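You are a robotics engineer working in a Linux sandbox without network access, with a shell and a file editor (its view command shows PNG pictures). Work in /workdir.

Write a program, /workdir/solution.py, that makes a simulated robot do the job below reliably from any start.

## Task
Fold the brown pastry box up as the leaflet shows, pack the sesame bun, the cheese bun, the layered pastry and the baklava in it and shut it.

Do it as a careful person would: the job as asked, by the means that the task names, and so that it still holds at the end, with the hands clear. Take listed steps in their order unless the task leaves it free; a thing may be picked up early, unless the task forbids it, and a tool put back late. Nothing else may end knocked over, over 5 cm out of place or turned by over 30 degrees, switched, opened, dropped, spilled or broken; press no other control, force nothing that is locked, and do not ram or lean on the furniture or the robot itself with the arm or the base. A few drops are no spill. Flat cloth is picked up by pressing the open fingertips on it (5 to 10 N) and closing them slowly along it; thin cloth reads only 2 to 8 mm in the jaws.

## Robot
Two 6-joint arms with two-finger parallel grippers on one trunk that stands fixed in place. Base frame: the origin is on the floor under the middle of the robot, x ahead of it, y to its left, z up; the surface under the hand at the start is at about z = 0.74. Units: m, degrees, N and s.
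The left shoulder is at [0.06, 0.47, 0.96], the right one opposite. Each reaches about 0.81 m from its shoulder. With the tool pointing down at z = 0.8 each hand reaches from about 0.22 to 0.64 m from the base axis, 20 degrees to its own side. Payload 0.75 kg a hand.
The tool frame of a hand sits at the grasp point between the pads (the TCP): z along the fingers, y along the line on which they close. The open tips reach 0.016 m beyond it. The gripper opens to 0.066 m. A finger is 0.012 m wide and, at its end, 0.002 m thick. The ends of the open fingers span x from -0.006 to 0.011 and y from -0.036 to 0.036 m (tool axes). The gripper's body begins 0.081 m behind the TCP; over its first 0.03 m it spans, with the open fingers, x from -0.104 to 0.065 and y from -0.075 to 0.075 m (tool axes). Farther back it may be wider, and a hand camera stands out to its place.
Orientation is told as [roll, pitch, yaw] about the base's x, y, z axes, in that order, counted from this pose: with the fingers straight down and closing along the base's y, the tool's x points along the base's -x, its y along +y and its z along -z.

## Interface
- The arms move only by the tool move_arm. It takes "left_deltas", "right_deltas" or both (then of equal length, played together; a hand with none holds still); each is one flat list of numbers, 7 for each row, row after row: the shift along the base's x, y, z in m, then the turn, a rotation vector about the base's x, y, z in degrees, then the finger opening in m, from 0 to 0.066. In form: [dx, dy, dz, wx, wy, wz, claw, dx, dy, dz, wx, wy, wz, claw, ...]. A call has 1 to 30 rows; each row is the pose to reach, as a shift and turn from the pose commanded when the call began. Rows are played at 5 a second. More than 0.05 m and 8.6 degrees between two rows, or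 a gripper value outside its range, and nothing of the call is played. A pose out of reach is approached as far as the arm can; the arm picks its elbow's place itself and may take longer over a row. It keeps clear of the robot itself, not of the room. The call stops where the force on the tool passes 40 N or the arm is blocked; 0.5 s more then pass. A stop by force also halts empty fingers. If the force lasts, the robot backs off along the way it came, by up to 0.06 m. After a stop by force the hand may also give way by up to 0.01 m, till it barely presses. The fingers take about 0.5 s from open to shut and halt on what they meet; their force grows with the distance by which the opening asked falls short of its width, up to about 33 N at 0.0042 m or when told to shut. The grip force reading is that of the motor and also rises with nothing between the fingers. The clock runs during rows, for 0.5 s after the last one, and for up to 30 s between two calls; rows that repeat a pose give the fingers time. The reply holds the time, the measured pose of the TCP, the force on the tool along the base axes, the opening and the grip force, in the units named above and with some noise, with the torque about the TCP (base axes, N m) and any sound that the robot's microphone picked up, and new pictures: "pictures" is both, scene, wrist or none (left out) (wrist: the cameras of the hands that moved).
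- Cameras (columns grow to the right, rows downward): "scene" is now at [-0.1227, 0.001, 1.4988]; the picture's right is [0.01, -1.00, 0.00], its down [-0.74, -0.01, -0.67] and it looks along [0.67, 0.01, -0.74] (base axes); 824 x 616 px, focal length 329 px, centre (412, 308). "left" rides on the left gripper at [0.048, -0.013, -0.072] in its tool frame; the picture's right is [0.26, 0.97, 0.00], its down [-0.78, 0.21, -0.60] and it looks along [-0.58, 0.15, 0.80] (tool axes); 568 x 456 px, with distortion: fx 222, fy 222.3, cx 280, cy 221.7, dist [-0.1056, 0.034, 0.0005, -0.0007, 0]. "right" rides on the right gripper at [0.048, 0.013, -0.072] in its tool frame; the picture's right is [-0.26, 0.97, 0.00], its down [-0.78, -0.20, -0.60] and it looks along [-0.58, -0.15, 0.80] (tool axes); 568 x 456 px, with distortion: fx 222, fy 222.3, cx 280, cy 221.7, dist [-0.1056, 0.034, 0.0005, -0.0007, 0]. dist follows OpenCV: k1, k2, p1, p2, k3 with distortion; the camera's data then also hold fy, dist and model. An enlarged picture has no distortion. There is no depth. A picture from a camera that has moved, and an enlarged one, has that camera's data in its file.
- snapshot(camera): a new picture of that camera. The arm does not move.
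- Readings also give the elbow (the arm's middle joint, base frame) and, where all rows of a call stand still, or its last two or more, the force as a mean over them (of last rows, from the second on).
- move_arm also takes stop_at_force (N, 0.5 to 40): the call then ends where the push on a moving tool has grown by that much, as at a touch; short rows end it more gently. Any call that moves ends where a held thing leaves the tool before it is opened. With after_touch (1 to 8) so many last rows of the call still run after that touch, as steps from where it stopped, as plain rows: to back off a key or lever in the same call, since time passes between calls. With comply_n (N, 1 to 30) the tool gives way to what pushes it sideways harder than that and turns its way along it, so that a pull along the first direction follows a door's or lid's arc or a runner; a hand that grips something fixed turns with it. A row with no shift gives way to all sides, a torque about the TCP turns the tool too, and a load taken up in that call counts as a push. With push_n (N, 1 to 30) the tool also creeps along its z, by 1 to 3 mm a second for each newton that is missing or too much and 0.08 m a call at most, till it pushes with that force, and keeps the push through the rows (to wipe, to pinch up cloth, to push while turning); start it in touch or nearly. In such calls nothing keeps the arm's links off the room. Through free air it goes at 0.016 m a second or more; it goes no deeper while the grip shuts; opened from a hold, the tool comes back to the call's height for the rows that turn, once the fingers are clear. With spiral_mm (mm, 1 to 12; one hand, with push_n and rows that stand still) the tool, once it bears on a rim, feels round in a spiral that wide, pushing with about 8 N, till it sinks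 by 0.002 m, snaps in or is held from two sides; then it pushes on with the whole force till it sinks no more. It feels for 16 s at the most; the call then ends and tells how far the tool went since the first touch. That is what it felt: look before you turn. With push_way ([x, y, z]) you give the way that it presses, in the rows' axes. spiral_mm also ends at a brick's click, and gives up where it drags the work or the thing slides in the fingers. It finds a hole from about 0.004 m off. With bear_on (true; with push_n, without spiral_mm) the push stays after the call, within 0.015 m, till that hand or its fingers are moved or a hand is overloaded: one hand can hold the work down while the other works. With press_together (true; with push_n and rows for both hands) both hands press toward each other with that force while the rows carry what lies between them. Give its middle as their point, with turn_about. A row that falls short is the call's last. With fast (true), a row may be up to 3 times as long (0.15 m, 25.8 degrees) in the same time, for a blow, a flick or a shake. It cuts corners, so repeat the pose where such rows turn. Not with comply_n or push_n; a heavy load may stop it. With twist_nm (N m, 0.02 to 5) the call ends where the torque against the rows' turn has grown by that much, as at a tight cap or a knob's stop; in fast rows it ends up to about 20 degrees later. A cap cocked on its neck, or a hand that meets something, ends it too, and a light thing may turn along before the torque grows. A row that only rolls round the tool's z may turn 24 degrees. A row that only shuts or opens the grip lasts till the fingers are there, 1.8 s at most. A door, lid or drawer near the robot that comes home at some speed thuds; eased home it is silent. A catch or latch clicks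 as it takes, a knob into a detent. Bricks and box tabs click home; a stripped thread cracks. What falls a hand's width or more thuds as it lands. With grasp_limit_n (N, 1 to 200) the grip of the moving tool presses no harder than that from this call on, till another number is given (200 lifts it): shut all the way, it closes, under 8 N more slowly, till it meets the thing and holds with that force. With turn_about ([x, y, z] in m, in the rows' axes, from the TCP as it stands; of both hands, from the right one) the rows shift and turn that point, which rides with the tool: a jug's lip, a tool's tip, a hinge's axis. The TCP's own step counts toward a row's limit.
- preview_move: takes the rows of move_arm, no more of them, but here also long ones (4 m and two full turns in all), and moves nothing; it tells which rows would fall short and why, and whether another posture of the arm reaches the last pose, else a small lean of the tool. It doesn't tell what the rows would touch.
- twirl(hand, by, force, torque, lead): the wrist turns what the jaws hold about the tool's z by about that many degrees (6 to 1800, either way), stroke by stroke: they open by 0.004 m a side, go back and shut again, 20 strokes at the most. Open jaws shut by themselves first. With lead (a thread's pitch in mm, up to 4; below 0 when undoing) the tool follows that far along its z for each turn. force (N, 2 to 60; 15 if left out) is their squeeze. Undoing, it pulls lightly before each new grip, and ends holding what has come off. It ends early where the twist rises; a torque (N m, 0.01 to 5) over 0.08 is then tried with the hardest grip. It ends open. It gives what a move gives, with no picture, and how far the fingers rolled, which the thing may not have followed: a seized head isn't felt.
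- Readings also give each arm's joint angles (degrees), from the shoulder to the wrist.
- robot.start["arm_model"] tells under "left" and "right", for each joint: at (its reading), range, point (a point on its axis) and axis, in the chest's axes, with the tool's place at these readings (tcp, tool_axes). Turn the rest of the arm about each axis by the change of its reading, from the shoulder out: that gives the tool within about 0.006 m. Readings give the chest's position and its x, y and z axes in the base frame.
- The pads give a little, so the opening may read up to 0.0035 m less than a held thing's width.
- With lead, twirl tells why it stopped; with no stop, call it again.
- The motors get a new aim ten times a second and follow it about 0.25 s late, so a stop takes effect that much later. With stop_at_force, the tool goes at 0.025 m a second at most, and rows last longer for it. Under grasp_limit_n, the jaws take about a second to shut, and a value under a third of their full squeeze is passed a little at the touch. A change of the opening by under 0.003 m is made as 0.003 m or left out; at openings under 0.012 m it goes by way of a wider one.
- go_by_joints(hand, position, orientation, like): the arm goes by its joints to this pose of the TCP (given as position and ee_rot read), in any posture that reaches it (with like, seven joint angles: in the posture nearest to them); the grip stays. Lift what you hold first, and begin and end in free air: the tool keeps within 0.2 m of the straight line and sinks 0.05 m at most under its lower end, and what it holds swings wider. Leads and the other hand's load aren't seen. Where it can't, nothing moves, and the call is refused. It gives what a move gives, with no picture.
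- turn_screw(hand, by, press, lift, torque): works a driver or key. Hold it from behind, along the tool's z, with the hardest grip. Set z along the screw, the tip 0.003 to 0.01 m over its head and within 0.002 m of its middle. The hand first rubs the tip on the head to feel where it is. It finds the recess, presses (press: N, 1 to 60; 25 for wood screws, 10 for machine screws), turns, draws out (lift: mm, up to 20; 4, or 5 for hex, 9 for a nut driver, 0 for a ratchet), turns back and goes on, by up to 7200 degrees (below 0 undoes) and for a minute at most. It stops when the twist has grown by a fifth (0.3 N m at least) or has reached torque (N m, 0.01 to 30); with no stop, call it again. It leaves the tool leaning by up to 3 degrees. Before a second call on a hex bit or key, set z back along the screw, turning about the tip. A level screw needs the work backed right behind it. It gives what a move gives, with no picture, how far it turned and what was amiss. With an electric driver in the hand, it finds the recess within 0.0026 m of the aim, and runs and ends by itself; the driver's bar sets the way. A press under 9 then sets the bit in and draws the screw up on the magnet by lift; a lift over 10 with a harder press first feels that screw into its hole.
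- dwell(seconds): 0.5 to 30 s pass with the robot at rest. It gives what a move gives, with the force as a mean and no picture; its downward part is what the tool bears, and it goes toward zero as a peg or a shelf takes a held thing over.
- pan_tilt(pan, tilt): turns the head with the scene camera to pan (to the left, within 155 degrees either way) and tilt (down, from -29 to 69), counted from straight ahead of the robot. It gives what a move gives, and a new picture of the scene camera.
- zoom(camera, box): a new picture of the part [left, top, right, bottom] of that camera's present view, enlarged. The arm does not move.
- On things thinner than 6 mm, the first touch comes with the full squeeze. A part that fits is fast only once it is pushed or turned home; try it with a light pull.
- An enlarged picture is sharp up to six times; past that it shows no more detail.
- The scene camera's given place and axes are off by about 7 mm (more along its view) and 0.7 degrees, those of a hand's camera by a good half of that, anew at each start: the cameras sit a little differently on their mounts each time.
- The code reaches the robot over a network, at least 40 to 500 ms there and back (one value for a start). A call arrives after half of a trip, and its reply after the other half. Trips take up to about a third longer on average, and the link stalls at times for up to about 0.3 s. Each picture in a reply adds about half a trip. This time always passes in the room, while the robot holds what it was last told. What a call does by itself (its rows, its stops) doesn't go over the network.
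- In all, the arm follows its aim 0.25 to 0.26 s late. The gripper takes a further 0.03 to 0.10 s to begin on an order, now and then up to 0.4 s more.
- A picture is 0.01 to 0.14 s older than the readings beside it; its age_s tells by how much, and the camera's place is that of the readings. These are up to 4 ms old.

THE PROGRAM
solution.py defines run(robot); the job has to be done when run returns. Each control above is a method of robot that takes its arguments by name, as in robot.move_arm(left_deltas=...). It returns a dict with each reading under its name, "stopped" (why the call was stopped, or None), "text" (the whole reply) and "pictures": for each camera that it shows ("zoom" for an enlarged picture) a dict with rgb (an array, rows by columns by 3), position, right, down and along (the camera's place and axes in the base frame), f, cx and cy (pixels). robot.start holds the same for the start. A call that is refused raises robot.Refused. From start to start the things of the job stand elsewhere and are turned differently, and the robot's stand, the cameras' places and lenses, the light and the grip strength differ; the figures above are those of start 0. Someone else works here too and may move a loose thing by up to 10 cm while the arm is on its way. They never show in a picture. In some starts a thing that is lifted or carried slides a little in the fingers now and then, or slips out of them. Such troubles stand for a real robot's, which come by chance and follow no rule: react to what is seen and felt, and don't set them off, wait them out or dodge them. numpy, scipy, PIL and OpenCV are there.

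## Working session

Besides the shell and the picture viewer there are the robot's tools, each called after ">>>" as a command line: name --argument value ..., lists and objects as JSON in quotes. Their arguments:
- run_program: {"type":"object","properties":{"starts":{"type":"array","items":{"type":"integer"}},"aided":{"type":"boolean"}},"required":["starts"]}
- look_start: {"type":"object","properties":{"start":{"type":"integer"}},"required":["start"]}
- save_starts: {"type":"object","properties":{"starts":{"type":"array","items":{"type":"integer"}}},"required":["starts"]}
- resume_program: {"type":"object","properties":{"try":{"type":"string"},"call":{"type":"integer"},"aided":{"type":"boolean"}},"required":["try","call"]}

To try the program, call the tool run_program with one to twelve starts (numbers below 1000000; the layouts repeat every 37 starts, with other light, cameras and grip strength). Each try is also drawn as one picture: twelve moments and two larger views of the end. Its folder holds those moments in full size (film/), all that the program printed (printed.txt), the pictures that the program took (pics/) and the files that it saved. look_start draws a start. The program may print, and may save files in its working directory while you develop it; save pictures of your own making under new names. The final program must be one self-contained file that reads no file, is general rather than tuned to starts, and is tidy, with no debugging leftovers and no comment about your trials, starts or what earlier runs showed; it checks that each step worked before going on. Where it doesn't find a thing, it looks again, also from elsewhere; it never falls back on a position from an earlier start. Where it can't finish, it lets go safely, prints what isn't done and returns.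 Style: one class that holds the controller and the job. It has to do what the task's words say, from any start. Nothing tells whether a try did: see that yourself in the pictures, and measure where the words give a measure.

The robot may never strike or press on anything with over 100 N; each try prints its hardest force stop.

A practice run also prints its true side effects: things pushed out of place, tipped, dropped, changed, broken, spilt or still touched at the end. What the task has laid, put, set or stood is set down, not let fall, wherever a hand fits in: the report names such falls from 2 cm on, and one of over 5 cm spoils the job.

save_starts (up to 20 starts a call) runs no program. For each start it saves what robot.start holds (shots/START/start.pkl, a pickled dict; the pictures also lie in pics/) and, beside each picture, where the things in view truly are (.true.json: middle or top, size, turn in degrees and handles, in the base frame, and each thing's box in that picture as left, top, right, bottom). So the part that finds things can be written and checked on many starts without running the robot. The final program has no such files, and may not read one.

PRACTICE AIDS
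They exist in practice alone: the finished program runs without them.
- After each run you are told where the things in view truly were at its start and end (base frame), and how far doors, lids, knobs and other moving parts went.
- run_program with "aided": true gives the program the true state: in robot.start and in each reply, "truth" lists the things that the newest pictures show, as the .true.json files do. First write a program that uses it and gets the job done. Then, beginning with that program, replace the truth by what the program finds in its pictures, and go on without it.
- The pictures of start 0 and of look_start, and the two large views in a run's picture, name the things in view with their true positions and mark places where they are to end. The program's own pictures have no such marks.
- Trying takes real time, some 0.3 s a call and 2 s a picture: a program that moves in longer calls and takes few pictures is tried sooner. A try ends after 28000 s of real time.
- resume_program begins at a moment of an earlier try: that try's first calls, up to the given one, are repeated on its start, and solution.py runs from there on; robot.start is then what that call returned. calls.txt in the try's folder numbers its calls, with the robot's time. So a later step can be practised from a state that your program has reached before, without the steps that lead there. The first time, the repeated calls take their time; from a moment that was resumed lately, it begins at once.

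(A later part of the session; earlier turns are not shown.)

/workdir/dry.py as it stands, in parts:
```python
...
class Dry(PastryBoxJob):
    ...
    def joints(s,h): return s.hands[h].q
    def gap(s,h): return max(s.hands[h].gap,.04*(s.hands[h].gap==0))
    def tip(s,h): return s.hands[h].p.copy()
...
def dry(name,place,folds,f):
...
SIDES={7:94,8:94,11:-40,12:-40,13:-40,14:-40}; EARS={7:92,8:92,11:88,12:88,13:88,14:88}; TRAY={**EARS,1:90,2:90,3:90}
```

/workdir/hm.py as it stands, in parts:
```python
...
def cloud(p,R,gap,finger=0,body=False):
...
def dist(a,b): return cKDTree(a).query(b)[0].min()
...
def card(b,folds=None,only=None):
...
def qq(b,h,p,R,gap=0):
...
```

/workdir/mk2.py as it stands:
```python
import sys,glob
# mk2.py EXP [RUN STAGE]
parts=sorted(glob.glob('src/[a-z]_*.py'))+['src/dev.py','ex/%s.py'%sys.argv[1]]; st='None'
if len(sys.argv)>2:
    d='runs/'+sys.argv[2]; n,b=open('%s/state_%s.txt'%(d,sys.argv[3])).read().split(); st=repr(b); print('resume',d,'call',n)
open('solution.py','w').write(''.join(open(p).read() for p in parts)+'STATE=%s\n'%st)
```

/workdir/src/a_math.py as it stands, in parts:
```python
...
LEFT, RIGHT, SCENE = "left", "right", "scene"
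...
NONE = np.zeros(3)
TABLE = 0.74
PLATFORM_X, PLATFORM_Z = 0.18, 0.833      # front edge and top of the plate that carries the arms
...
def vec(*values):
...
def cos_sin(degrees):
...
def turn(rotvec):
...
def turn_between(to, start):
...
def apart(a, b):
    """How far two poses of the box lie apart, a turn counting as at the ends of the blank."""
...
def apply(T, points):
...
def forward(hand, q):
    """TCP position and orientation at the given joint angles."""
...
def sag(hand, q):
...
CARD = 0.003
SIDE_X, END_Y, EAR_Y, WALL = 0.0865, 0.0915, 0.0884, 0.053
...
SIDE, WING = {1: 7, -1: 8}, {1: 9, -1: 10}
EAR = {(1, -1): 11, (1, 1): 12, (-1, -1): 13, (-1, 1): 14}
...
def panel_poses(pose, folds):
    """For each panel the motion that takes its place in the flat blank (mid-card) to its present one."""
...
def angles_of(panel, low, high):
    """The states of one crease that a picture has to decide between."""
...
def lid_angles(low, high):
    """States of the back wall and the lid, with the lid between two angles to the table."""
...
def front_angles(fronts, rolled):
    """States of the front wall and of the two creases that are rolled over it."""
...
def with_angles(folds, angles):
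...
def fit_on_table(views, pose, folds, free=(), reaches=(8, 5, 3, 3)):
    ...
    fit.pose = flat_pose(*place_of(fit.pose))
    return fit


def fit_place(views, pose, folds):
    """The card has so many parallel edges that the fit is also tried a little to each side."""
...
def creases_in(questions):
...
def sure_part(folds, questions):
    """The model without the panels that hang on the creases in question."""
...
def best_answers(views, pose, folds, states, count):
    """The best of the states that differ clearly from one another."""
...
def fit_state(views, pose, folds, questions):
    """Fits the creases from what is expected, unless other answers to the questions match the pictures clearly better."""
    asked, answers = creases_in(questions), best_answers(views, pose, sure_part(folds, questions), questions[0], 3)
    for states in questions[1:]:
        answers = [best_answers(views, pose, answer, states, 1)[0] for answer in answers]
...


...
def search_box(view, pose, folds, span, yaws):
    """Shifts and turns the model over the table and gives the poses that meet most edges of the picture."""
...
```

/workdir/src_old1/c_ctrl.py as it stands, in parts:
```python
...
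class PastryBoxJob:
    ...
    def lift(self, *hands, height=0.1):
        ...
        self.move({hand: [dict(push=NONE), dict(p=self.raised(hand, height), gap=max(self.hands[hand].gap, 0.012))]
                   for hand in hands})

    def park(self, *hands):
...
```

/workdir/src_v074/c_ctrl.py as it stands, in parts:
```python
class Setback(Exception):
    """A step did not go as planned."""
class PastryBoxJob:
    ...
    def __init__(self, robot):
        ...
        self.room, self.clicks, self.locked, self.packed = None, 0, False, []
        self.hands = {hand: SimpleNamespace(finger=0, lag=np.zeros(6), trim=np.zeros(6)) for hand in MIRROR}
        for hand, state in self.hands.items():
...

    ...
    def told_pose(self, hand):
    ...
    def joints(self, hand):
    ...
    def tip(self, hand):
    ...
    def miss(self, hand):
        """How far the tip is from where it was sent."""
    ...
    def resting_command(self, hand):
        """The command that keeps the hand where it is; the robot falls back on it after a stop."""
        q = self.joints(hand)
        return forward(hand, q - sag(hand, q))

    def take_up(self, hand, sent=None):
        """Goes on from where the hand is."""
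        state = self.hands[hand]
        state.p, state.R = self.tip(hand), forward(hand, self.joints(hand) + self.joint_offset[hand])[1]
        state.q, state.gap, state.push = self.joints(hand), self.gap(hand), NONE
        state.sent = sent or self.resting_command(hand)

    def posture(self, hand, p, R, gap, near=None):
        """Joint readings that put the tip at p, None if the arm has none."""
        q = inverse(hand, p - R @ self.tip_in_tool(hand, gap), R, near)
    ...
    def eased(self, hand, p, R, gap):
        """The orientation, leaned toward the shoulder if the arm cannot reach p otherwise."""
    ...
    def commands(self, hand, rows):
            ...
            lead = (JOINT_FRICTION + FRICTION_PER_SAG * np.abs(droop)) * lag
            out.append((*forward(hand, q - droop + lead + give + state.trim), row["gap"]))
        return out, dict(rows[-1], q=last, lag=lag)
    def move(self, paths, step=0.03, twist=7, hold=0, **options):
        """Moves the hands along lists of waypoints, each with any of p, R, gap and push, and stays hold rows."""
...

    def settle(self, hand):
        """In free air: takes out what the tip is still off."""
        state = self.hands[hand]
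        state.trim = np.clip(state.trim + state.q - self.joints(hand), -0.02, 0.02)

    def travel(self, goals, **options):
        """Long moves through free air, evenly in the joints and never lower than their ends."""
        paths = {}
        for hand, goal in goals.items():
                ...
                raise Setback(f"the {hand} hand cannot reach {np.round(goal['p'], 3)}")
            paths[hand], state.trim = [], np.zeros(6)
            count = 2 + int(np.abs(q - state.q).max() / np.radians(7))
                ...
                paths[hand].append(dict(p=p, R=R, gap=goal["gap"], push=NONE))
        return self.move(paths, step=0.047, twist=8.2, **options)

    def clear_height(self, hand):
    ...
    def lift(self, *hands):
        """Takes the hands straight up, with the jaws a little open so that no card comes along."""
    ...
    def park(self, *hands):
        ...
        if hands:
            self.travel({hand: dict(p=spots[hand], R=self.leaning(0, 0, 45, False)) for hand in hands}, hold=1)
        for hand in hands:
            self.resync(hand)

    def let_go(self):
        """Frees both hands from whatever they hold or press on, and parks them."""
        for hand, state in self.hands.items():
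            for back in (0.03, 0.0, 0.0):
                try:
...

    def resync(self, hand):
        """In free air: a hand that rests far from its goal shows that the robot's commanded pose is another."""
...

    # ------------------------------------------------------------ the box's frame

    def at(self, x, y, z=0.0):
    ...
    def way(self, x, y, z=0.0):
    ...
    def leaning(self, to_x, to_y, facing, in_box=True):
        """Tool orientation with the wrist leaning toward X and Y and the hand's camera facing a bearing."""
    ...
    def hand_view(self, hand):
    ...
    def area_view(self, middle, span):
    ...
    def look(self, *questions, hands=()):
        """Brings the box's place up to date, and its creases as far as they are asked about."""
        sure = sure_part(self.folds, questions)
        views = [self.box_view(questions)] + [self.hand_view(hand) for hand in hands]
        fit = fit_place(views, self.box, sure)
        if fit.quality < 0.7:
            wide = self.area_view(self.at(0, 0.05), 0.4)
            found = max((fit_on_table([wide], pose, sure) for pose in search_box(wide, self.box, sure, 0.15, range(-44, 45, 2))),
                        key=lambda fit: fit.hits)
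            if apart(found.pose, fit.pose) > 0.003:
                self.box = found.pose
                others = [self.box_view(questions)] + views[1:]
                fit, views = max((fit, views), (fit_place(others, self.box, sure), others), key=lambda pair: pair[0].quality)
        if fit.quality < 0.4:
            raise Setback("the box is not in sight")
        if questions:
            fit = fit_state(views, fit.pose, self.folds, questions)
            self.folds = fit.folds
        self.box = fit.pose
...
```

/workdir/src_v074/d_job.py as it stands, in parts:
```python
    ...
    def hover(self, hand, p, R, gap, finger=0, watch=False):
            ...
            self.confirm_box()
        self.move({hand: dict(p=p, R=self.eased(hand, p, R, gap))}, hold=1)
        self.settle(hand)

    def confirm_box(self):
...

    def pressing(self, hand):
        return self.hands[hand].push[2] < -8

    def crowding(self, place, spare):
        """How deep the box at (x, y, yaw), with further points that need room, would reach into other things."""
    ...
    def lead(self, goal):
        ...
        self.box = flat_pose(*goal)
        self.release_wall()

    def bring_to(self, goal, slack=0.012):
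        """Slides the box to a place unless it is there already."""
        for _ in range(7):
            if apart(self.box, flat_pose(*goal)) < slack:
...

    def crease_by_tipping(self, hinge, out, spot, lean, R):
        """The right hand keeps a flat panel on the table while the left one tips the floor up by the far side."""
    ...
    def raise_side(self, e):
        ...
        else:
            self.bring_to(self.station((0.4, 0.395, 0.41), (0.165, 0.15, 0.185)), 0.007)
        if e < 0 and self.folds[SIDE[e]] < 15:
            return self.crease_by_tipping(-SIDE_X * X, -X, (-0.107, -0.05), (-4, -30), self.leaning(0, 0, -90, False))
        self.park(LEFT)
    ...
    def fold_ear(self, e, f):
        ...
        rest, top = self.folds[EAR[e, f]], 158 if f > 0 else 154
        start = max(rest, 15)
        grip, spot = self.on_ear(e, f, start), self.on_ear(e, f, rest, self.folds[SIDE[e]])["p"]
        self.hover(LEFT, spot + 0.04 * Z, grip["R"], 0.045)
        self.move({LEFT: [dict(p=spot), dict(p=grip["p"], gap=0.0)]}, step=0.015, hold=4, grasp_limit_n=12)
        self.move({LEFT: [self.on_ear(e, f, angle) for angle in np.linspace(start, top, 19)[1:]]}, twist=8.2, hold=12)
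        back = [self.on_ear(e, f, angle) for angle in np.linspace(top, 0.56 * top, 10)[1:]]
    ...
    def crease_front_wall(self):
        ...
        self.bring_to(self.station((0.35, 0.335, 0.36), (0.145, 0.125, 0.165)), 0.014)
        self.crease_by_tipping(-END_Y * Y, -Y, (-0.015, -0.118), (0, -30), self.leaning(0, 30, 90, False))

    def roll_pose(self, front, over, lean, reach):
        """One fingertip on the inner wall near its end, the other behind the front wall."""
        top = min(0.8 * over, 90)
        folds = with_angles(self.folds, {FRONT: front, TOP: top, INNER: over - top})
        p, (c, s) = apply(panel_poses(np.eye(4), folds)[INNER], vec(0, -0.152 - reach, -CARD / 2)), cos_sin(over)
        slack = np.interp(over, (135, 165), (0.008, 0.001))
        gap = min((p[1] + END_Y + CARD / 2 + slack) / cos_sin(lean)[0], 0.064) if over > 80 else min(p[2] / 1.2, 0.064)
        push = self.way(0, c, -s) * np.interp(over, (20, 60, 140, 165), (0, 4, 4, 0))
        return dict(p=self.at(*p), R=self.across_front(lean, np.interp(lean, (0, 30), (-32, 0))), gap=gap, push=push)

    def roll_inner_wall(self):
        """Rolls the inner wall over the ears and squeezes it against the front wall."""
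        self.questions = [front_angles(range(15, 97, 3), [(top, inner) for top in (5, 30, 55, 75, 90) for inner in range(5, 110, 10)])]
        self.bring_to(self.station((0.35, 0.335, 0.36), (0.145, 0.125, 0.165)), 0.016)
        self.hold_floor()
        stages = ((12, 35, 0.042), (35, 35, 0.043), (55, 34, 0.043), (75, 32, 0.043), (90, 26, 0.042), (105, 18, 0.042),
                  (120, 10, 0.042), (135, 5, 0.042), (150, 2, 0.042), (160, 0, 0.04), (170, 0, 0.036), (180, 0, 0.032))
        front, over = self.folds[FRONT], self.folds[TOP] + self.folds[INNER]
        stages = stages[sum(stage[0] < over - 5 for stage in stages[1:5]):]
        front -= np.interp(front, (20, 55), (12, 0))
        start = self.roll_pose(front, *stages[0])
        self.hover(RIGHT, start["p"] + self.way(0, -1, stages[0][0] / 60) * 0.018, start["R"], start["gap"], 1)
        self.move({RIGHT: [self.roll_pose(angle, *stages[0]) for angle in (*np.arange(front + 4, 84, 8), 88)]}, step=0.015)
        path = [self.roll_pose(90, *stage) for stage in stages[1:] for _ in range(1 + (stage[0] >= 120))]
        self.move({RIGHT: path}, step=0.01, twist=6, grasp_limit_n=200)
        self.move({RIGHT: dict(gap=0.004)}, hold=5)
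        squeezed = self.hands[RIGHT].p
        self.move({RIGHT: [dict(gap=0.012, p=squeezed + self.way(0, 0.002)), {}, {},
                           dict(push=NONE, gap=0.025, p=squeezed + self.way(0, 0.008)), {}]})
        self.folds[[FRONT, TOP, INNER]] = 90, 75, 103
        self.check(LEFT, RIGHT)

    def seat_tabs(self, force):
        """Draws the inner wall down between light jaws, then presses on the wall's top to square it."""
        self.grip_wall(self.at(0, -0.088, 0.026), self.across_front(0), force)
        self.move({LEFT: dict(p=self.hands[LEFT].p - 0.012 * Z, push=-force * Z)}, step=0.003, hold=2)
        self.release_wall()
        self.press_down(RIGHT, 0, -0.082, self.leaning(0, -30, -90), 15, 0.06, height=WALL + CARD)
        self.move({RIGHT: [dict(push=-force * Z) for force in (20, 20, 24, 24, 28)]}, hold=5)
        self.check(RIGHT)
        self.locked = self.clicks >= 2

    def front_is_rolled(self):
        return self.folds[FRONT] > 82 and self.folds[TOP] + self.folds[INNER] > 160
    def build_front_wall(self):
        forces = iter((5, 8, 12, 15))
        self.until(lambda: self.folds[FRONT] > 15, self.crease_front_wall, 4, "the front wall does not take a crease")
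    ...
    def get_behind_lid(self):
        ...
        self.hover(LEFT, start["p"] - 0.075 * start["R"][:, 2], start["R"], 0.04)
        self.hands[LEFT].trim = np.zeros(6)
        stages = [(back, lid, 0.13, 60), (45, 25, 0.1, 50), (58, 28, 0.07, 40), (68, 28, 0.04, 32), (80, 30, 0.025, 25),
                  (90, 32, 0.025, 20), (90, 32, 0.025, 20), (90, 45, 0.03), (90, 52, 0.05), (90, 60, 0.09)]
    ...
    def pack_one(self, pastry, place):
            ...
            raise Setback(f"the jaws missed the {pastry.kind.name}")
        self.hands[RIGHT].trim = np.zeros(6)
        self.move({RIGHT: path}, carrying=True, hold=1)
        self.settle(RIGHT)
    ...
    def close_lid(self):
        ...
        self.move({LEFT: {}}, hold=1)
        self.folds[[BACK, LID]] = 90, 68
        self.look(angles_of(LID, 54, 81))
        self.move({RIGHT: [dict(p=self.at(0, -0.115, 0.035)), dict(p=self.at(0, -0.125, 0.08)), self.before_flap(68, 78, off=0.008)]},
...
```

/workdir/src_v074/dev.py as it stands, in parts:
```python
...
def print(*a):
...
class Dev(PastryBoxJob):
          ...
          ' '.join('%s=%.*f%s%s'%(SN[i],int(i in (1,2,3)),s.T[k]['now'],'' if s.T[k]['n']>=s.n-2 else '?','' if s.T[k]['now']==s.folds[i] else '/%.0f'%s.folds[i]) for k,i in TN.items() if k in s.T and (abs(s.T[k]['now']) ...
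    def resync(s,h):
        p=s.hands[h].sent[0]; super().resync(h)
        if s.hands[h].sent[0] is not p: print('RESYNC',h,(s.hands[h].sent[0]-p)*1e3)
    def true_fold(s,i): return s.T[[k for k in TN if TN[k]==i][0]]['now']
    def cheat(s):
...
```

View /workdir/m.png

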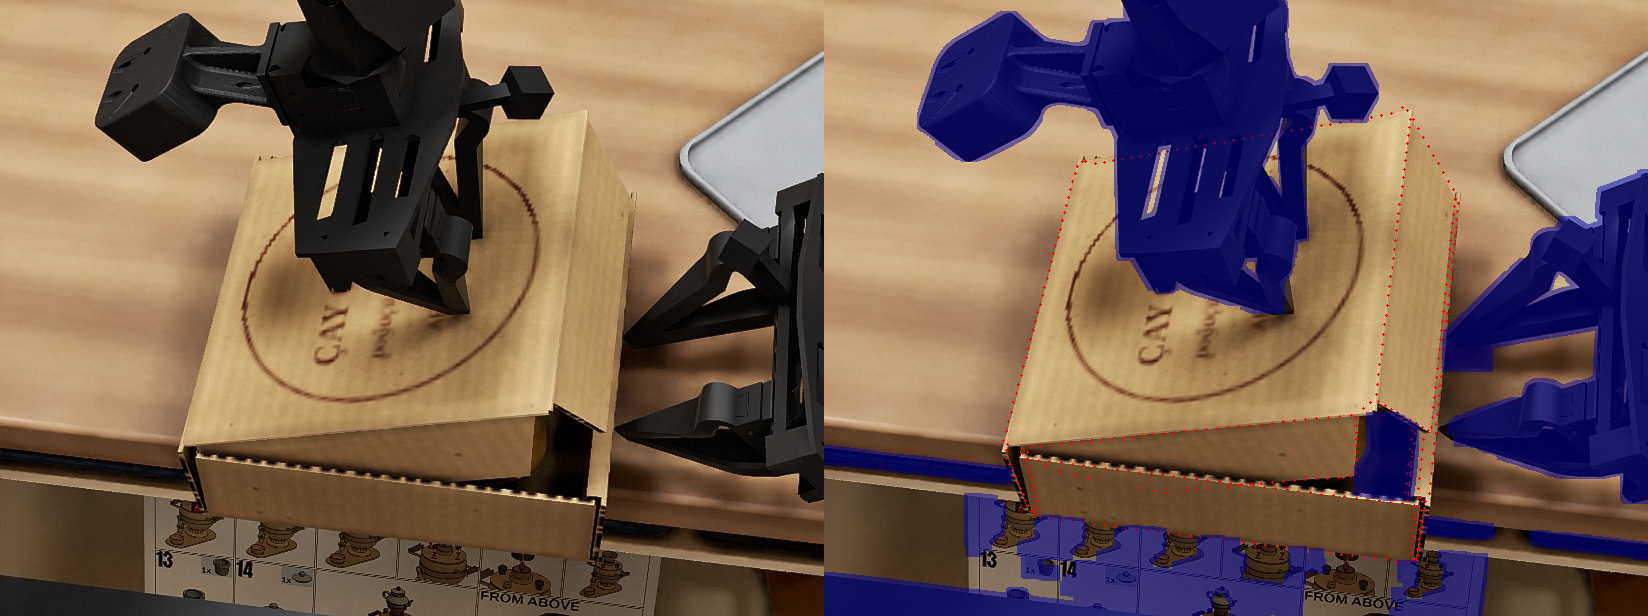

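```bash
cd /workdir && python3 - <<'E'
def sub(p,pairs):
    s=open(p).read()
    for a,b in pairs:
        if isinstance(a,tuple):
            i=s.index(a[0]); j=s.index(a[1],i); s=s[:i]+b+s[j:]
        else:
            assert s.count(a)==1,(s.count(a),a); s=s.replace(a,b)
    open(p,'w').write(s)
open('ed.py','w').write('''def sub(p,pairs):
    s=open(p).read()
    for a,b in pairs:
        if isinstance(a,tuple):
            i=s.index(a[0]); j=s.index(a[1],i); s=s[:i]+b+s[j:]
        else:
            assert s.count(a)==1,(s.count(a),a); s=s.replace(a,b)
    open(p,'w').write(s)
''')
sub('src/a_math.py',[
('''    asked, answers = creases_in(questions), best_answers(views, pose, sure_part(folds, questions), questions[0], 3)
''','''    sure = sure_part(folds, questions)
    fit = fit_place(views, pose, sure)
    if not questions:
        return fit
    pose, asked = fit.pose, creases_in(questions)
    answers = best_answers(views, pose, sure, questions[0], 3)
'''),
('"""Fits the creases from what is expected, unless other answers to the questions match the pictures clearly better."""','"""Fits the place, then the creases: from what is expected, unless other answers to the questions are clearly better."""'),
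])
sub('src/c_ctrl.py',[
(", lag=np.zeros(6), trim=np.zeros(6))",", lag=np.zeros(6), push=NONE)"),
('''        q = self.joints(hand)
        return forward(hand, q - sag(hand, q))
''','''        q = self.joints(hand)
        return forward(hand, q if self.pressing(hand) else q - 0.85 * sag(hand, q))

    def pressing(self, hand):
        return self.hands[hand].push[2] < -8
'''),
('''        state.p, state.R = self.tip(hand), forward(hand, self.joints(hand) + self.joint_offset[hand])[1]
        state.q, state.gap, state.push = self.joints(hand), self.gap(hand), NONE
        state.sent = sent or self.resting_command(hand)
''','''        state.sent = sent or self.resting_command(hand)
        state.p, state.R = self.tip(hand), forward(hand, self.joints(hand) + self.joint_offset[hand])[1]
        state.q, state.gap, state.push = self.joints(hand), self.gap(hand), NONE
'''),
(" + give + state.trim)"," + give)"),
(("    def settle(self, hand):","    def travel("),'''    def settle(self, hand):
        """In free air: where the hand comes to rest shows how far the robot's commanded pose is from the one on record."""
        state = self.hands[hand]
        (p, R), (goal, axes) = self.told_pose(hand), forward(hand, state.q)
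        gain = 1 if np.linalg.norm(p - goal) > 0.003 else 0.5
        state.sent = state.sent[0] + gain * (p - goal), turn(gain * turn_between(R, axes)) @ state.sent[1]

'''),
("def travel(self, goals, **options):","def travel(self, goals, hold=1, **options):"),
("paths[hand], state.trim = [], np.zeros(6)","paths[hand] = []"),
("        return self.move(paths, step=0.047, twist=8.2, **options)\n","""        reply = self.move(paths, step=0.047, twist=8.2, hold=hold, **options)
        for hand in goals:
            self.settle(hand)
        return reply
"""),
('''for hand in hands}, hold=1)
        for hand in hands:
            self.resync(hand)
''','''for hand in hands})
'''),
('''        """Frees both hands from whatever they hold or press on, and parks them."""
        for hand, state in self.hands.items():
''','''        """Frees both hands from whatever they hold or press on, the upper one first, and parks them."""
        for hand, state in sorted(self.hands.items(), key=lambda item: -item[1].p[2]):
'''),
(("    def resync(self, hand):","    # ------------------------------------------------------------ the box's frame"),""),
(("        sure = sure_part(self.folds, questions)\n","        return fit\n\n    # ------------------------------------------------------------ calibration"),
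'''        views = [self.box_view(questions)] + [self.hand_view(hand) for hand in hands]
        fit = fit_state(views, self.box, self.folds, questions)
        if fit.quality < 0.66:
            wide = self.area_view(self.at(0, 0.05), 0.4)
            models = [self.folds] + [sure_part(self.folds, questions)] * bool(questions)
            found = max((fit_on_table([wide], pose, model) for model in models
                         for pose in search_box(wide, self.box, model, 0.15, range(-44, 45, 2))), key=lambda fit: fit.hits)
            if apart(found.pose, fit.pose) > 0.003:
                self.box = found.pose
                views[0] = self.box_view(questions)
                fit = max(fit, fit_state(views, self.box, self.folds, questions), key=lambda fit: fit.quality)
        if fit.quality < 0.45:
            raise Setback("the box is not in sight")
        self.box, self.folds = fit.pose, fit.folds
'''),
])
sub('src/d_job.py',[
('''R=self.eased(hand, p, R, gap))}, hold=1)
        self.settle(hand)
''','''R=self.eased(hand, p, R, gap))})
        if np.linalg.norm(self.miss(hand)) > 0.008:
            raise Setback(f"the {hand} hand has met something on its way down")
'''),
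('''    def pressing(self, hand):
        return self.hands[hand].push[2] < -8

''',''),
("self.station((0.4, 0.395, 0.41), (0.165, 0.15, 0.185)), 0.007)","self.station((0.4, 0.385, 0.41), (0.165, 0.15, 0.185)), 0.008)"),
('''        if e < 0 and self.folds[SIDE[e]] < 15:
            return self.crease_by_tipping(-SIDE_X''','''        if e < 0 and self.folds[SIDE[e]] < 14:
            return self.crease_by_tipping(SIDE[e], -SIDE_X'''),
("def crease_by_tipping(self, hinge,","def crease_by_tipping(self, panel, hinge,"),
('''        self.release_wall()
        self.check(RIGHT)

    def pry''','''        self.release_wall()
        self.folds[panel] = 20
        self.check(RIGHT)

    def pry'''),
("self.crease_by_tipping(-END_Y * Y,","self.crease_by_tipping(FRONT, -END_Y * Y,"),
('grip["R"], 0.045)','grip["R"], 0.056)'),
(("    def roll_pose(","    def front_is_rolled"),'''    def roll_pose(self, front, over, lean, reach):
        """One fingertip on the inner wall near its end, the other behind the front wall."""
        top = min(0.8 * over, 90)
        folds = with_angles(self.folds, {FRONT: front, TOP: top, INNER: over - top})
        p, (c, s) = apply(panel_poses(np.eye(4), folds)[INNER], vec(0, -0.152 - reach, -CARD / 2)), cos_sin(over)
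        slack = np.interp(over, (135, 165), (0.008, 0.001))
        gap = (p[1] + END_Y + CARD / 2 + slack) / cos_sin(lean)[0] if over > 90 else p[2] / 1.2
        push = self.way(0, c, -s) * np.interp(over, (20, 60, 140, 165), (0, 4, 4, 0))
        return dict(p=self.at(*p), R=self.across_front(lean, np.interp(lean, (0, 30), (-32, 0))), gap=min(gap, 0.064), push=push)

    def roll_inner_wall(self):
        """Raises the front wall, rolls the inner wall over the ears and squeezes the two together."""
        self.questions = [front_angles(range(15, 97, 3), [(top, inner) for top in (5, 30, 55, 75, 90) for inner in range(5, 110, 10)])]
        self.bring_to(self.station((0.35, 0.335, 0.36), (0.145, 0.125, 0.165)), 0.016)
        self.hold_floor()
        front = self.folds[FRONT] - np.interp(self.folds[FRONT], (20, 55), (12, 0))
        over = np.clip(self.folds[TOP] + self.folds[INNER] - 12, 12, 90)
        first = over, np.interp(over, (12, 90), (35, 40)), 0.042
        start = self.roll_pose(front, *first)
        self.hover(RIGHT, start["p"] + self.way(0, -1, over / 60) * 0.018, start["R"], start["gap"], 1)
        self.move({RIGHT: [self.roll_pose(angle, *first) for angle in (*np.arange(front + 4, 84, 8), 88)]}, step=0.015)
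        stages = ((35, 35, 0.043), (55, 34, 0.043), (75, 32, 0.043), (90, 26, 0.042), (105, 18, 0.042), (120, 10, 0.042),
                  (135, 5, 0.042), (150, 2, 0.042), (160, 0, 0.041), (170, 0, 0.038), (180, 0, 0.034))
        path = [self.roll_pose(90, *stage) for stage in stages if stage[0] > over + 5 for _ in range(1 + (stage[0] >= 120))]
        self.move({RIGHT: path}, step=0.01, twist=6, grasp_limit_n=200)
        self.move({RIGHT: dict(gap=0.004)}, hold=5)
        if self.gap(RIGHT) < 0.012:
            self.draw_down(RIGHT, 6)
            self.folds[[FRONT, TOP, INNER]] = 90, 78, 101
        held = self.hands[RIGHT].p
        self.move({RIGHT: [dict(push=NONE), dict(gap=0.014, p=held + self.way(0, 0.003)), {}, {},
                           dict(gap=0.05, p=held + self.way(0, 0.022, 0.006)), {}]})
        self.lift(RIGHT)
        self.check(LEFT, RIGHT)

    def draw_down(self, hand, force):
        """Light jaws slide down the rolled wall and take the inner wall along, tabs first."""
        self.move({hand: dict(gap=0.004)}, hold=3, grasp_limit_n=force)
        low = vec(*self.hands[hand].p[:2], TABLE + 0.012)
        self.move({hand: dict(p=low, push=-force * Z)}, step=0.003, hold=2)

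    def seat_tabs(self, force):
        """Presses on the wall's top, which drives the tabs home and squares it."""
        self.questions = ()
        if force:
            self.grip_wall(self.at(0, -0.088, 0.026), self.across_front(0), force)
            self.draw_down(LEFT, force)
            self.release_wall()
        self.press_down(RIGHT, 0, -0.082, self.leaning(0, -30, -90), 15, 0.06, height=WALL + CARD)
        self.move({RIGHT: [dict(push=-force * Z) for force in (20, 20, 24, 24, 28)]}, hold=5)
        self.check(RIGHT)
        self.locked = self.clicks >= 2

'''),
("forces = iter((5, 8, 12, 15))","forces = iter((0, 6, 10, 15))"),
("        self.hands[LEFT].trim = np.zeros(6)\n",""),
("        self.hands[RIGHT].trim = np.zeros(6)\n",""),
("self.look(angles_of(LID, 54, 81))","self.look(lid_angles(140, 172))"),
("        self.folds[[BACK, LID]] = 90, 68\n","        self.folds[[BACK, LID]] = 85, 73\n"),
])
s=open('src/d_job.py').read().replace("        self.questions = ()\n        if force:","        if force:"); open('src/d_job.py','w').write(s)
sub('src/dev.py',[(("    def resync(s,h):","    def true_fold"),'''    def settle(s,h):
        p=s.hands[h].sent[0]; super().settle(h); d=(s.hands[h].sent[0]-p)*1e3
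        if np.linalg.norm(d)>3: print('SETTLE',h,d)
''')])
sub('dry.py',[("def resync(s,h)","def settle(s,h)")])
E
cat t32.py | head -20; grep -n "settle" src/*.py
```

```text
from dry import *
for place in ((.4,.165,0),(.41,.185,0),(.395,.15,0)):
    dry('tip near',place,{7:94,11:-40,12:-40},lambda b:b.raise_side(-1))
for place in ((.35,.145,0),(.335,.125,0),(.36,.165,0)):
    dry('tip front',place,EARS,lambda b:b.crease_front_wall())
    dry('lid',place,{**TRAY,4:17},lambda b:b.raise_lid())
    dry('lid2',place,{**TRAY,4:37,5:15},lambda b:b.crease_lid())
src/c_ctrl.py:177:    def settle(self, hand):
src/c_ctrl.py:202:            self.settle(hand)
src/d_job.py:533:        self.settle(RIGHT)
src/d_job.py:552:        self.settle(RIGHT)
src/d_job.py:589:        self.settle(LEFT)
src/d_job.py:595:        self.settle(RIGHT)
src/dev.py:42:    def settle(s,h):
src/dev.py:43:        p=s.hands[h].sent[0]; super().settle(h); d=(s.hands[h].sent[0]-p)*1e3
```

```bash
cd /workdir && python3 - <<'E'
from ed import sub
sub('src/d_job.py',[("if over > 90 else p[2] / 1.2","if over > 100 else 1.6 * (p[2] - 0.012)"),("self.miss(hand)) > 0.008","self.miss(hand)) > 0.01")])
sub('dry.py',[("def gap(s,h): return max(s.hands[h].gap,.04*(s.hands[h].gap==0))","def gap(s,h): return max(s.hands[h].gap,.04*(s.hands[h].gap==0 and bool(s.packed is None)))")])
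E
cat > t45.py <<'E'
from dry import *
for place in ((.35,.145,0),(.335,.125,0),(.36,.165,0),(.372,.175,0)):
    for st in ({1:21},{1:51,2:52,3:62},{1:50,2:30,3:20}):
        dry('roll%d'%sum(st.values()),place,{**EARS,**st},lambda b:b.roll_inner_wall())
for place in ((.345,.17,0),(.41,.215,0)):
    dry('ear',place,SIDES,lambda b:b.fold_ear(-1,-1))
dry('near',(.38,.185,0),{7:94,11:-40,12:-40,8:20},lambda b:b.raise_side(-1))
E
python3 t45.py
```

```text
roll21 0.350 0.145 l reach 0.377..0.398(travel:829) hands 23(lift:847) plat 112 J2 -21 J3 114 J4 0..39 J5 39..86 J6 32..102
roll21 0.350 0.145 r reach 0.377..0.563(roll_inner_wall:1347) hands 17(roll_inner_wall:1347) plat 57 J2 -21 J3 114 J4 -35..65 J5 27..86 J6 -56..88
roll165 0.350 0.145 l reach 0.377..0.398(travel:829) hands 23(lift:847) plat 112 J2 -21 J3 114 J4 0..39 J5 39..86 J6 32..102
roll165 0.350 0.145 r reach 0.377..0.563(roll_inner_wall:1347) hands 17(roll_inner_wall:1347) plat 57 J2 -21 J3 114 J4 -35..56 J5 28..86 J6 -56..88
roll100 0.350 0.145 l reach 0.377..0.408(travel:829) hands 23(lift:847) plat 112 J2 -21 J3 114 J4 0..39 J5 39..86 J6 32..106
roll100 0.350 0.145 r reach 0.377..0.563(roll_inner_wall:1347) hands 17(roll_inner_wall:1347) plat 57 J2 -21 J3 114 J4 -35..51 J5 30..86 J6 -56..88
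roll21 0.335 0.125 l reach 0.377..0.397(travel:829) hands 23(lift:847) plat 97 J2 -21 J3 114 J4 0..39 J5 37..86 J6 32..105
roll21 0.335 0.125 r reach 0.376..0.539(roll_inner_wall:1347) hands 17(roll_inner_wall:1347) plat 42 J2 -21 J3 114 J4 -38..70 J5 26..86 J6 -56..93
roll165 0.335 0.125 l reach 0.377..0.398(travel:829) hands 23(lift:847) plat 97 J2 -21 J3 114 J4 0..39 J5 37..86 J6 32..106
roll165 0.335 0.125 r reach 0.377..0.539(roll_inner_wall:1347) hands 17(roll_inner_wall:1347) plat 42 J2 -21 J3 114 J4 -38..62 J5 25..86 J6 -56..93
roll100 0.335 0.125 l reach 0.377..0.407(travel:829) hands 23(lift:847) plat 97 J2 -21 J3 114 J4 0..39 J5 37..86 J6 32..110
roll100 0.335 0.125 r reach 0.377..0.539(roll_inner_wall:1347) hands 17(roll_inner_wall:1347) plat 42 J2 -21 J3 114 J4 -38..55 J5 28..86 J6 -56..93
roll21 0.360 0.165 l reach 0.377..0.395(travel:829) hands 30(lift:847) plat 122 J2 -21 J3 114 J4 0..38 J5 40..86 J6 32..99
roll21 0.360 0.165 r reach 0.377..0.585(roll_inner_wall:1347) hands 17(roll_inner_wall:1347) plat 67 J2 -21 J3 114 J4 -33..60 J5 28..86 J6 -56..84
roll165 0.360 0.165 l reach 0.377..0.396(travel:829) hands 30(lift:847) plat 122 J2 -21 J3 114 J4 0..38 J5 40..86 J6 32..99
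roll165 0.360 0.165 r reach 0.377..0.585(roll_inner_wall:1347) hands 17(roll_inner_wall:1347) plat 67 J2 -21 J3 114 J4 -33..51 J5 30..86 J6 -56..84
roll100 0.360 0.165 l reach 0.377..0.406(travel:829) hands 30(lift:847) plat 122 J2 -21 J3 114 J4 0..38 J5 40..86 J6 32..103
roll100 0.360 0.165 r reach 0.377..0.585(roll_inner_wall:1347) hands 17(roll_inner_wall:1347) plat 67 J2 -21 J3 114 J4 -33..48 J5 32..86 J6 -56..84
roll21 0.372 0.175 l reach 0.377..0.401(lift:847) hands 38(lift:847) plat 134 J2 -21 J3 114 J4 0..37 J5 41..86 J6 32..98
roll21 0.372 0.175 r reach 0.377..0.598(roll_inner_wall:1347) hands 17(roll_inner_wall:1347) plat 79 J2 -21 J3 114 J4 -34..56 J5 29..86 J6 -56..81
roll165 0.372 0.175 l reach 0.377..0.402(travel:829) hands 38(lift:847) plat 134 J2 -21 J3 114 J4 0..37 J5 41..86 J6 32..98
roll165 0.372 0.175 r reach 0.377..0.598(roll_inner_wall:1347) hands 17(roll_inner_wall:1347) plat 79 J2 -21 J3 114 J4 -34..48 J5 32..86 J6 -56..81
roll100 0.372 0.175 l reach 0.377..0.411(travel:829) hands 38(lift:847) plat 134 J2 -21 J3 114 J4 0..37 J5 41..86 J6 32..102
roll100 0.372 0.175 r reach 0.377..0.598(roll_inner_wall:1347) hands 17(roll_inner_wall:1347) plat 79 J2 -21 J3 114 J4 -34..46 J5 34..86 J6 -56..81
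ear 0.345 0.170 l reach 0.375..0.459(fold_ear:1301) hands 19(fold_ear:1303) plat 0 J2 -21 J3 114 J4 -21..25 J5 19..86 J6 -36..117
ear 0.345 0.170 r reach 0.380..0.454(travel:829) hands 300(travel:829) plat 90 J2 -19 J3 113 J4 1..40 J5 27..85 J6 -49..120
ear 0.410 0.215 l reach 0.373..0.465(fold_ear:1301) hands 19(fold_ear:1303) plat 44 J2 -21 J3 115 J4 -15..33 J5 20..86 J6 -52..107
ear 0.410 0.215 r reach 0.384..0.530(travel:829) hands 300(travel:829) plat 155 J2 -18 J3 112 J4 0..29 J5 39..85 J6 -49..125
near 0.380 0.185 l reach 0.329..0.377(travel:829) hands 28(raise_side:1270) plat 4 J2 -21 J3 125 J4 -13..0 J5 29..86 J6 32..159
near 0.380 0.185 r reach 0.377..0.572(travel:829) hands 40(pry:1232) plat 145 J2 -21 J3 114 J4 0..22 J5 39..86 J6 -56..44
```

```bash
cd /workdir && cat > t46.py <<'E'
from dry import *
for e,f in ((-1,-1),(-1,1)):
  for x in (.358,.37,.385):
    b=Dry((x,.177,-1),SIDES)
    for gap in (.045,.056):
      for start in (15,30):
        g=b.on_ear(e,f,start); p=b.on_ear(e,f,-43,92)['p']; c=cloud(p,g['R'],gap)
        d=np.hypot(np.maximum(c[:,0]-PLATFORM_X,0),np.maximum(c[:,2]-PLATFORM_Z,0)); i=d.argmin()
        cd=card(b,with_angles(b.folds,{EAR[e,f]:-43,SIDE[e]:92}),[EAR[e,f]])
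        print(f,x,gap,start,'plat %.0f'%(d[i]*1e3),(c[i]-p)@g['R']*1e3,c[i]*1e3,'ear %.1f'%(dist(cd,c)*1e3))
E
python3 t46.py
```

```text
-1 0.358 0.045 15 plat 12 [ 27.8 -46.5 -76. ] [191.1 107.1 836. ] ear 1.3
-1 0.358 0.045 30 plat 3 [ 26.6 -46.5 -72. ] [183.   88.  833.4] ear 0.9
-1 0.358 0.056 15 plat 6 [ 26.6 -52.  -72. ] [186.2 103.1 833.1] ear 1.3
-1 0.358 0.056 30 plat 0 [ 25.4 -52.  -68. ] [179.3  83.  830.4] ear 0.6
-1 0.37 0.045 15 plat 22 [ 33. -69. -97.] [179.3 114.5 854.8] ear 1.3
-1 0.37 0.045 30 plat 14 [ 27.8 -46.5 -76. ] [193.9  90.4 836.6] ear 0.9
-1 0.37 0.056 15 plat 18 [ 27.8 -52.  -76. ] [197.8 105.8 836.4] ear 1.3
-1 0.37 0.056 30 plat 10 [ 27.8 -52.  -76. ] [189.1  87.7 836.9] ear 0.6
-1 0.385 0.045 15 plat 24 [ 33. -75. -97.] [188.5 113.1 855.2] ear 1.3
-1 0.385 0.045 30 plat 23 [ 33. -69. -97.] [184.   91.1 855.5] ear 0.9
-1 0.385 0.056 15 plat 24 [ 33. -75. -97.] [188.5 113.1 855.2] ear 1.3
-1 0.385 0.056 30 plat 23 [ 33. -69. -97.] [184.   91.1 855.5] ear 0.6
1 0.358 0.045 15 plat 23 [ 21.8  46.5 -56. ] [203.  285.9 833.2] ear 3.2
1 0.358 0.045 30 plat 23 [ 21.8  46.5 -56. ] [202.6 299.3 833.3] ear 0.5
1 0.358 0.056 15 plat 18 [ 21.8  52.  -56. ] [197.7 287.4 833.6] ear 6.1
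1 0.358 0.056 30 plat 18 [ 21.8  52.  -56. ] [197.9 302.1 833.6] ear 1.3
1 0.37 0.045 15 plat 35 [ 21.8  46.5 -56. ] [215.  285.9 833.2] ear 3.2
1 0.37 0.045 30 plat 35 [ 23.   46.5 -60. ] [214.3 298.2 837.3] ear 0.5
1 0.37 0.056 15 plat 30 [ 21.8  52.  -56. ] [209.7 287.4 833.6] ear 6.1
1 0.37 0.056 30 plat 30 [ 21.8  52.  -56. ] [209.9 302.1 833.6] ear 1.3
1 0.385 0.045 15 plat 49 [ 33.  75. -97.] [202.5 282.9 876.3] ear 3.2
1 0.385 0.045 30 plat 49 [ 33.  75. -97.] [202.4 304.3 876.3] ear 0.5
1 0.385 0.056 15 plat 45 [ 21.8  52.  -56. ] [224.7 287.4 833.6] ear 6.1
1 0.385 0.056 30 plat 45 [ 23.  52. -60.] [224.6 301.1 837.6] ear 1.3
```

```bash
cd /workdir && cat > t46.py <<'E'
from dry import *
for e,f in ((-1,-1),(-1,1),(1,-1),(1,1)):
  for x in (.37,.395):
    b=Dry((x,.177,-1),SIDES); Rr=b.leaning(0,-28,-90); cr=cloud(b.at(0,-.19,.005),Rr,.05)
    for gap in (.045,):
      for start in (15,0,-15,-30,-43):
        g=b.on_ear(e,f,start); p=b.on_ear(e,f,-43,92)['p']; c=cloud(p,g['R'],gap)
        d=np.hypot(np.maximum(c[:,0]-PLATFORM_X,0),np.maximum(c[:,2]-PLATFORM_Z,0)); i=d.argmin()
        cd=card(b,with_angles(b.folds,{EAR[e,f]:-43,SIDE[e]:92}),[EAR[e,f]])
        print(e,f,x,gap,start,'plat %.0f'%(d[i]*1e3),'ear %.1f'%(dist(cd,c)*1e3),'hands %.0f'%(dist(cr,c)*1e3),'xmax %.0f'%(c[:,0].max()*1e3),qq(b,LEFT,p,g['R'],gap))
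E
python3 t46.py
```

```text
-1 -1 0.37 0.045 15 plat 22 ear 1.3 hands 62 xmax 335 [ 60  26 114  29  21 -41]
-1 -1 0.37 0.045 0 plat 23 ear 1.4 hands 65 xmax 342 [ 57  27 112  38  27 -66]
-1 -1 0.37 0.045 -15 plat 36 ear 8.7 hands 52 xmax 359 [ 54  29 108  40  36 -82]
-1 -1 0.37 0.045 -30 plat 43 ear 16.9 hands 36 xmax 370 [ 53  32 104  38  44 -95]
-1 -1 0.37 0.045 -43 plat 50 ear 22.0 hands 29 xmax 387 [  52   35   99   35   51 -105]
-1 -1 0.395 0.045 15 plat 29 ear 1.3 hands 62 xmax 360 [ 56  28 111  29  23 -44]
-1 -1 0.395 0.045 0 plat 40 ear 1.4 hands 65 xmax 367 [ 54  29 109  37  30 -67]
-1 -1 0.395 0.045 -15 plat 58 ear 8.7 hands 52 xmax 384 [ 51  31 105  38  38 -83]
-1 -1 0.395 0.045 -30 plat 68 ear 16.9 hands 36 xmax 395 [ 50  34  99  36  47 -96]
-1 -1 0.395 0.045 -43 plat 75 ear 22.0 hands 29 xmax 412 [  50   37   94   34   54 -105]
-1 1 0.37 0.045 15 plat 35 ear 3.2 hands 234 xmax 351 [ 39  11 136   4  35 109]
-1 1 0.37 0.045 0 plat 39 ear 9.5 hands 232 xmax 346 [ 39  11 137   4  35 124]
-1 1 0.37 0.045 -15 plat 35 ear 15.2 hands 236 xmax 351 [ 39  11 137   4  35 139]
-1 1 0.37 0.045 -30 plat 34 ear 19.4 hands 232 xmax 352 [ 39  11 137   4  35 154]
-1 1 0.37 0.045 -43 plat 36 ear 22.0 hands 233 xmax 348 [ 39  11 137   4  35 167]
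-1 1 0.395 0.045 15 plat 54 ear 3.2 hands 234 xmax 376 [ 36  14 132   4  37 107]
-1 1 0.395 0.045 0 plat 57 ear 9.5 hands 232 xmax 371 [ 36  14 132   4  37 122]
-1 1 0.395 0.045 -15 plat 54 ear 15.2 hands 236 xmax 376 [ 36  14 132   4  37 137]
-1 1 0.395 0.045 -30 plat 54 ear 19.4 hands 232 xmax 377 [ 36  14 132   4  37 152]
-1 1 0.395 0.045 -43 plat 56 ear 22.0 hands 233 xmax 373 [ 36  14 133   4  37 165]
1 -1 0.37 0.045 15 plat 225 ear 1.3 hands 72 xmax 565 [37 50 66 25 54 97]
1 -1 0.37 0.045 0 plat 219 ear 1.9 hands 70 xmax 549 [ 38  47  74  24  44 111]
1 -1 0.37 0.045 -15 plat 202 ear 9.2 hands 52 xmax 542 [ 40  44  80  20  35 129]
1 -1 0.37 0.045 -30 plat 190 ear 17.1 hands 36 xmax 532 [ 43  42  83  10  29 153]
1 -1 0.37 0.045 -43 plat 171 ear 22.0 hands 29 xmax 521 None
1 -1 0.395 0.045 15 plat 250 ear 1.3 hands 72 xmax 590 [35 55 57 24 59 98]
1 -1 0.395 0.045 0 plat 244 ear 1.9 hands 70 xmax 574 [ 37  50  67  23  48 111]
1 -1 0.395 0.045 -15 plat 227 ear 9.2 hands 52 xmax 567 [ 38  47  73  20  39 128]
1 -1 0.395 0.045 -30 plat 214 ear 17.1 hands 36 xmax 557 [ 41  46  77  11  32 151]
1 -1 0.395 0.045 -43 plat 195 ear 22.0 hands 29 xmax 546 [ 43  45  79  -1  30 175]
1 1 0.37 0.045 15 plat 217 ear 3.4 hands 203 xmax 556 [ 24  33  96  -2  47 -51]
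1 1 0.37 0.045 0 plat 223 ear 9.6 hands 195 xmax 551 [ 24  33  96  -2  47 -65]
1 1 0.37 0.045 -15 plat 217 ear 15.2 hands 198 xmax 557 [ 24  33  96  -2  47 -80]
1 1 0.37 0.045 -30 plat 217 ear 19.4 hands 195 xmax 557 [ 24  33  97  -2  47 -95]
1 1 0.37 0.045 -43 plat 210 ear 22.1 hands 200 xmax 552 [  24   33   97   -2   47 -108]
1 1 0.395 0.045 15 plat 242 ear 3.4 hands 203 xmax 581 [ 23  37  89  -2  50 -52]
1 1 0.395 0.045 0 plat 247 ear 9.6 hands 195 xmax 576 [ 23  37  90  -2  50 -67]
1 1 0.395 0.045 -15 plat 242 ear 15.2 hands 198 xmax 582 [ 23  36  90  -2  50 -82]
1 1 0.395 0.045 -30 plat 242 ear 19.4 hands 195 xmax 582 [ 23  36  90  -2  50 -97]
1 1 0.395 0.045 -43 plat 235 ear 22.1 hands 200 xmax 577 [  23   36   90   -2   50 -110]
```

```bash
cd /workdir && python3 - <<'E'
from ed import sub
sub('src/d_job.py',[('grip["R"], 0.056)','grip["R"], 0.045)'),("start = max(rest, 15)","start = max(rest, -15)"),("np.linspace(start, top, 19)","np.linspace(start, top, 23)")])
E
python3 mk2.py full && python3 -c "
import ast;ast.parse(open('solution.py').read())" && python3 -m pyflakes solution.py 2>/dev/null | head
```

```text
(no output)
```

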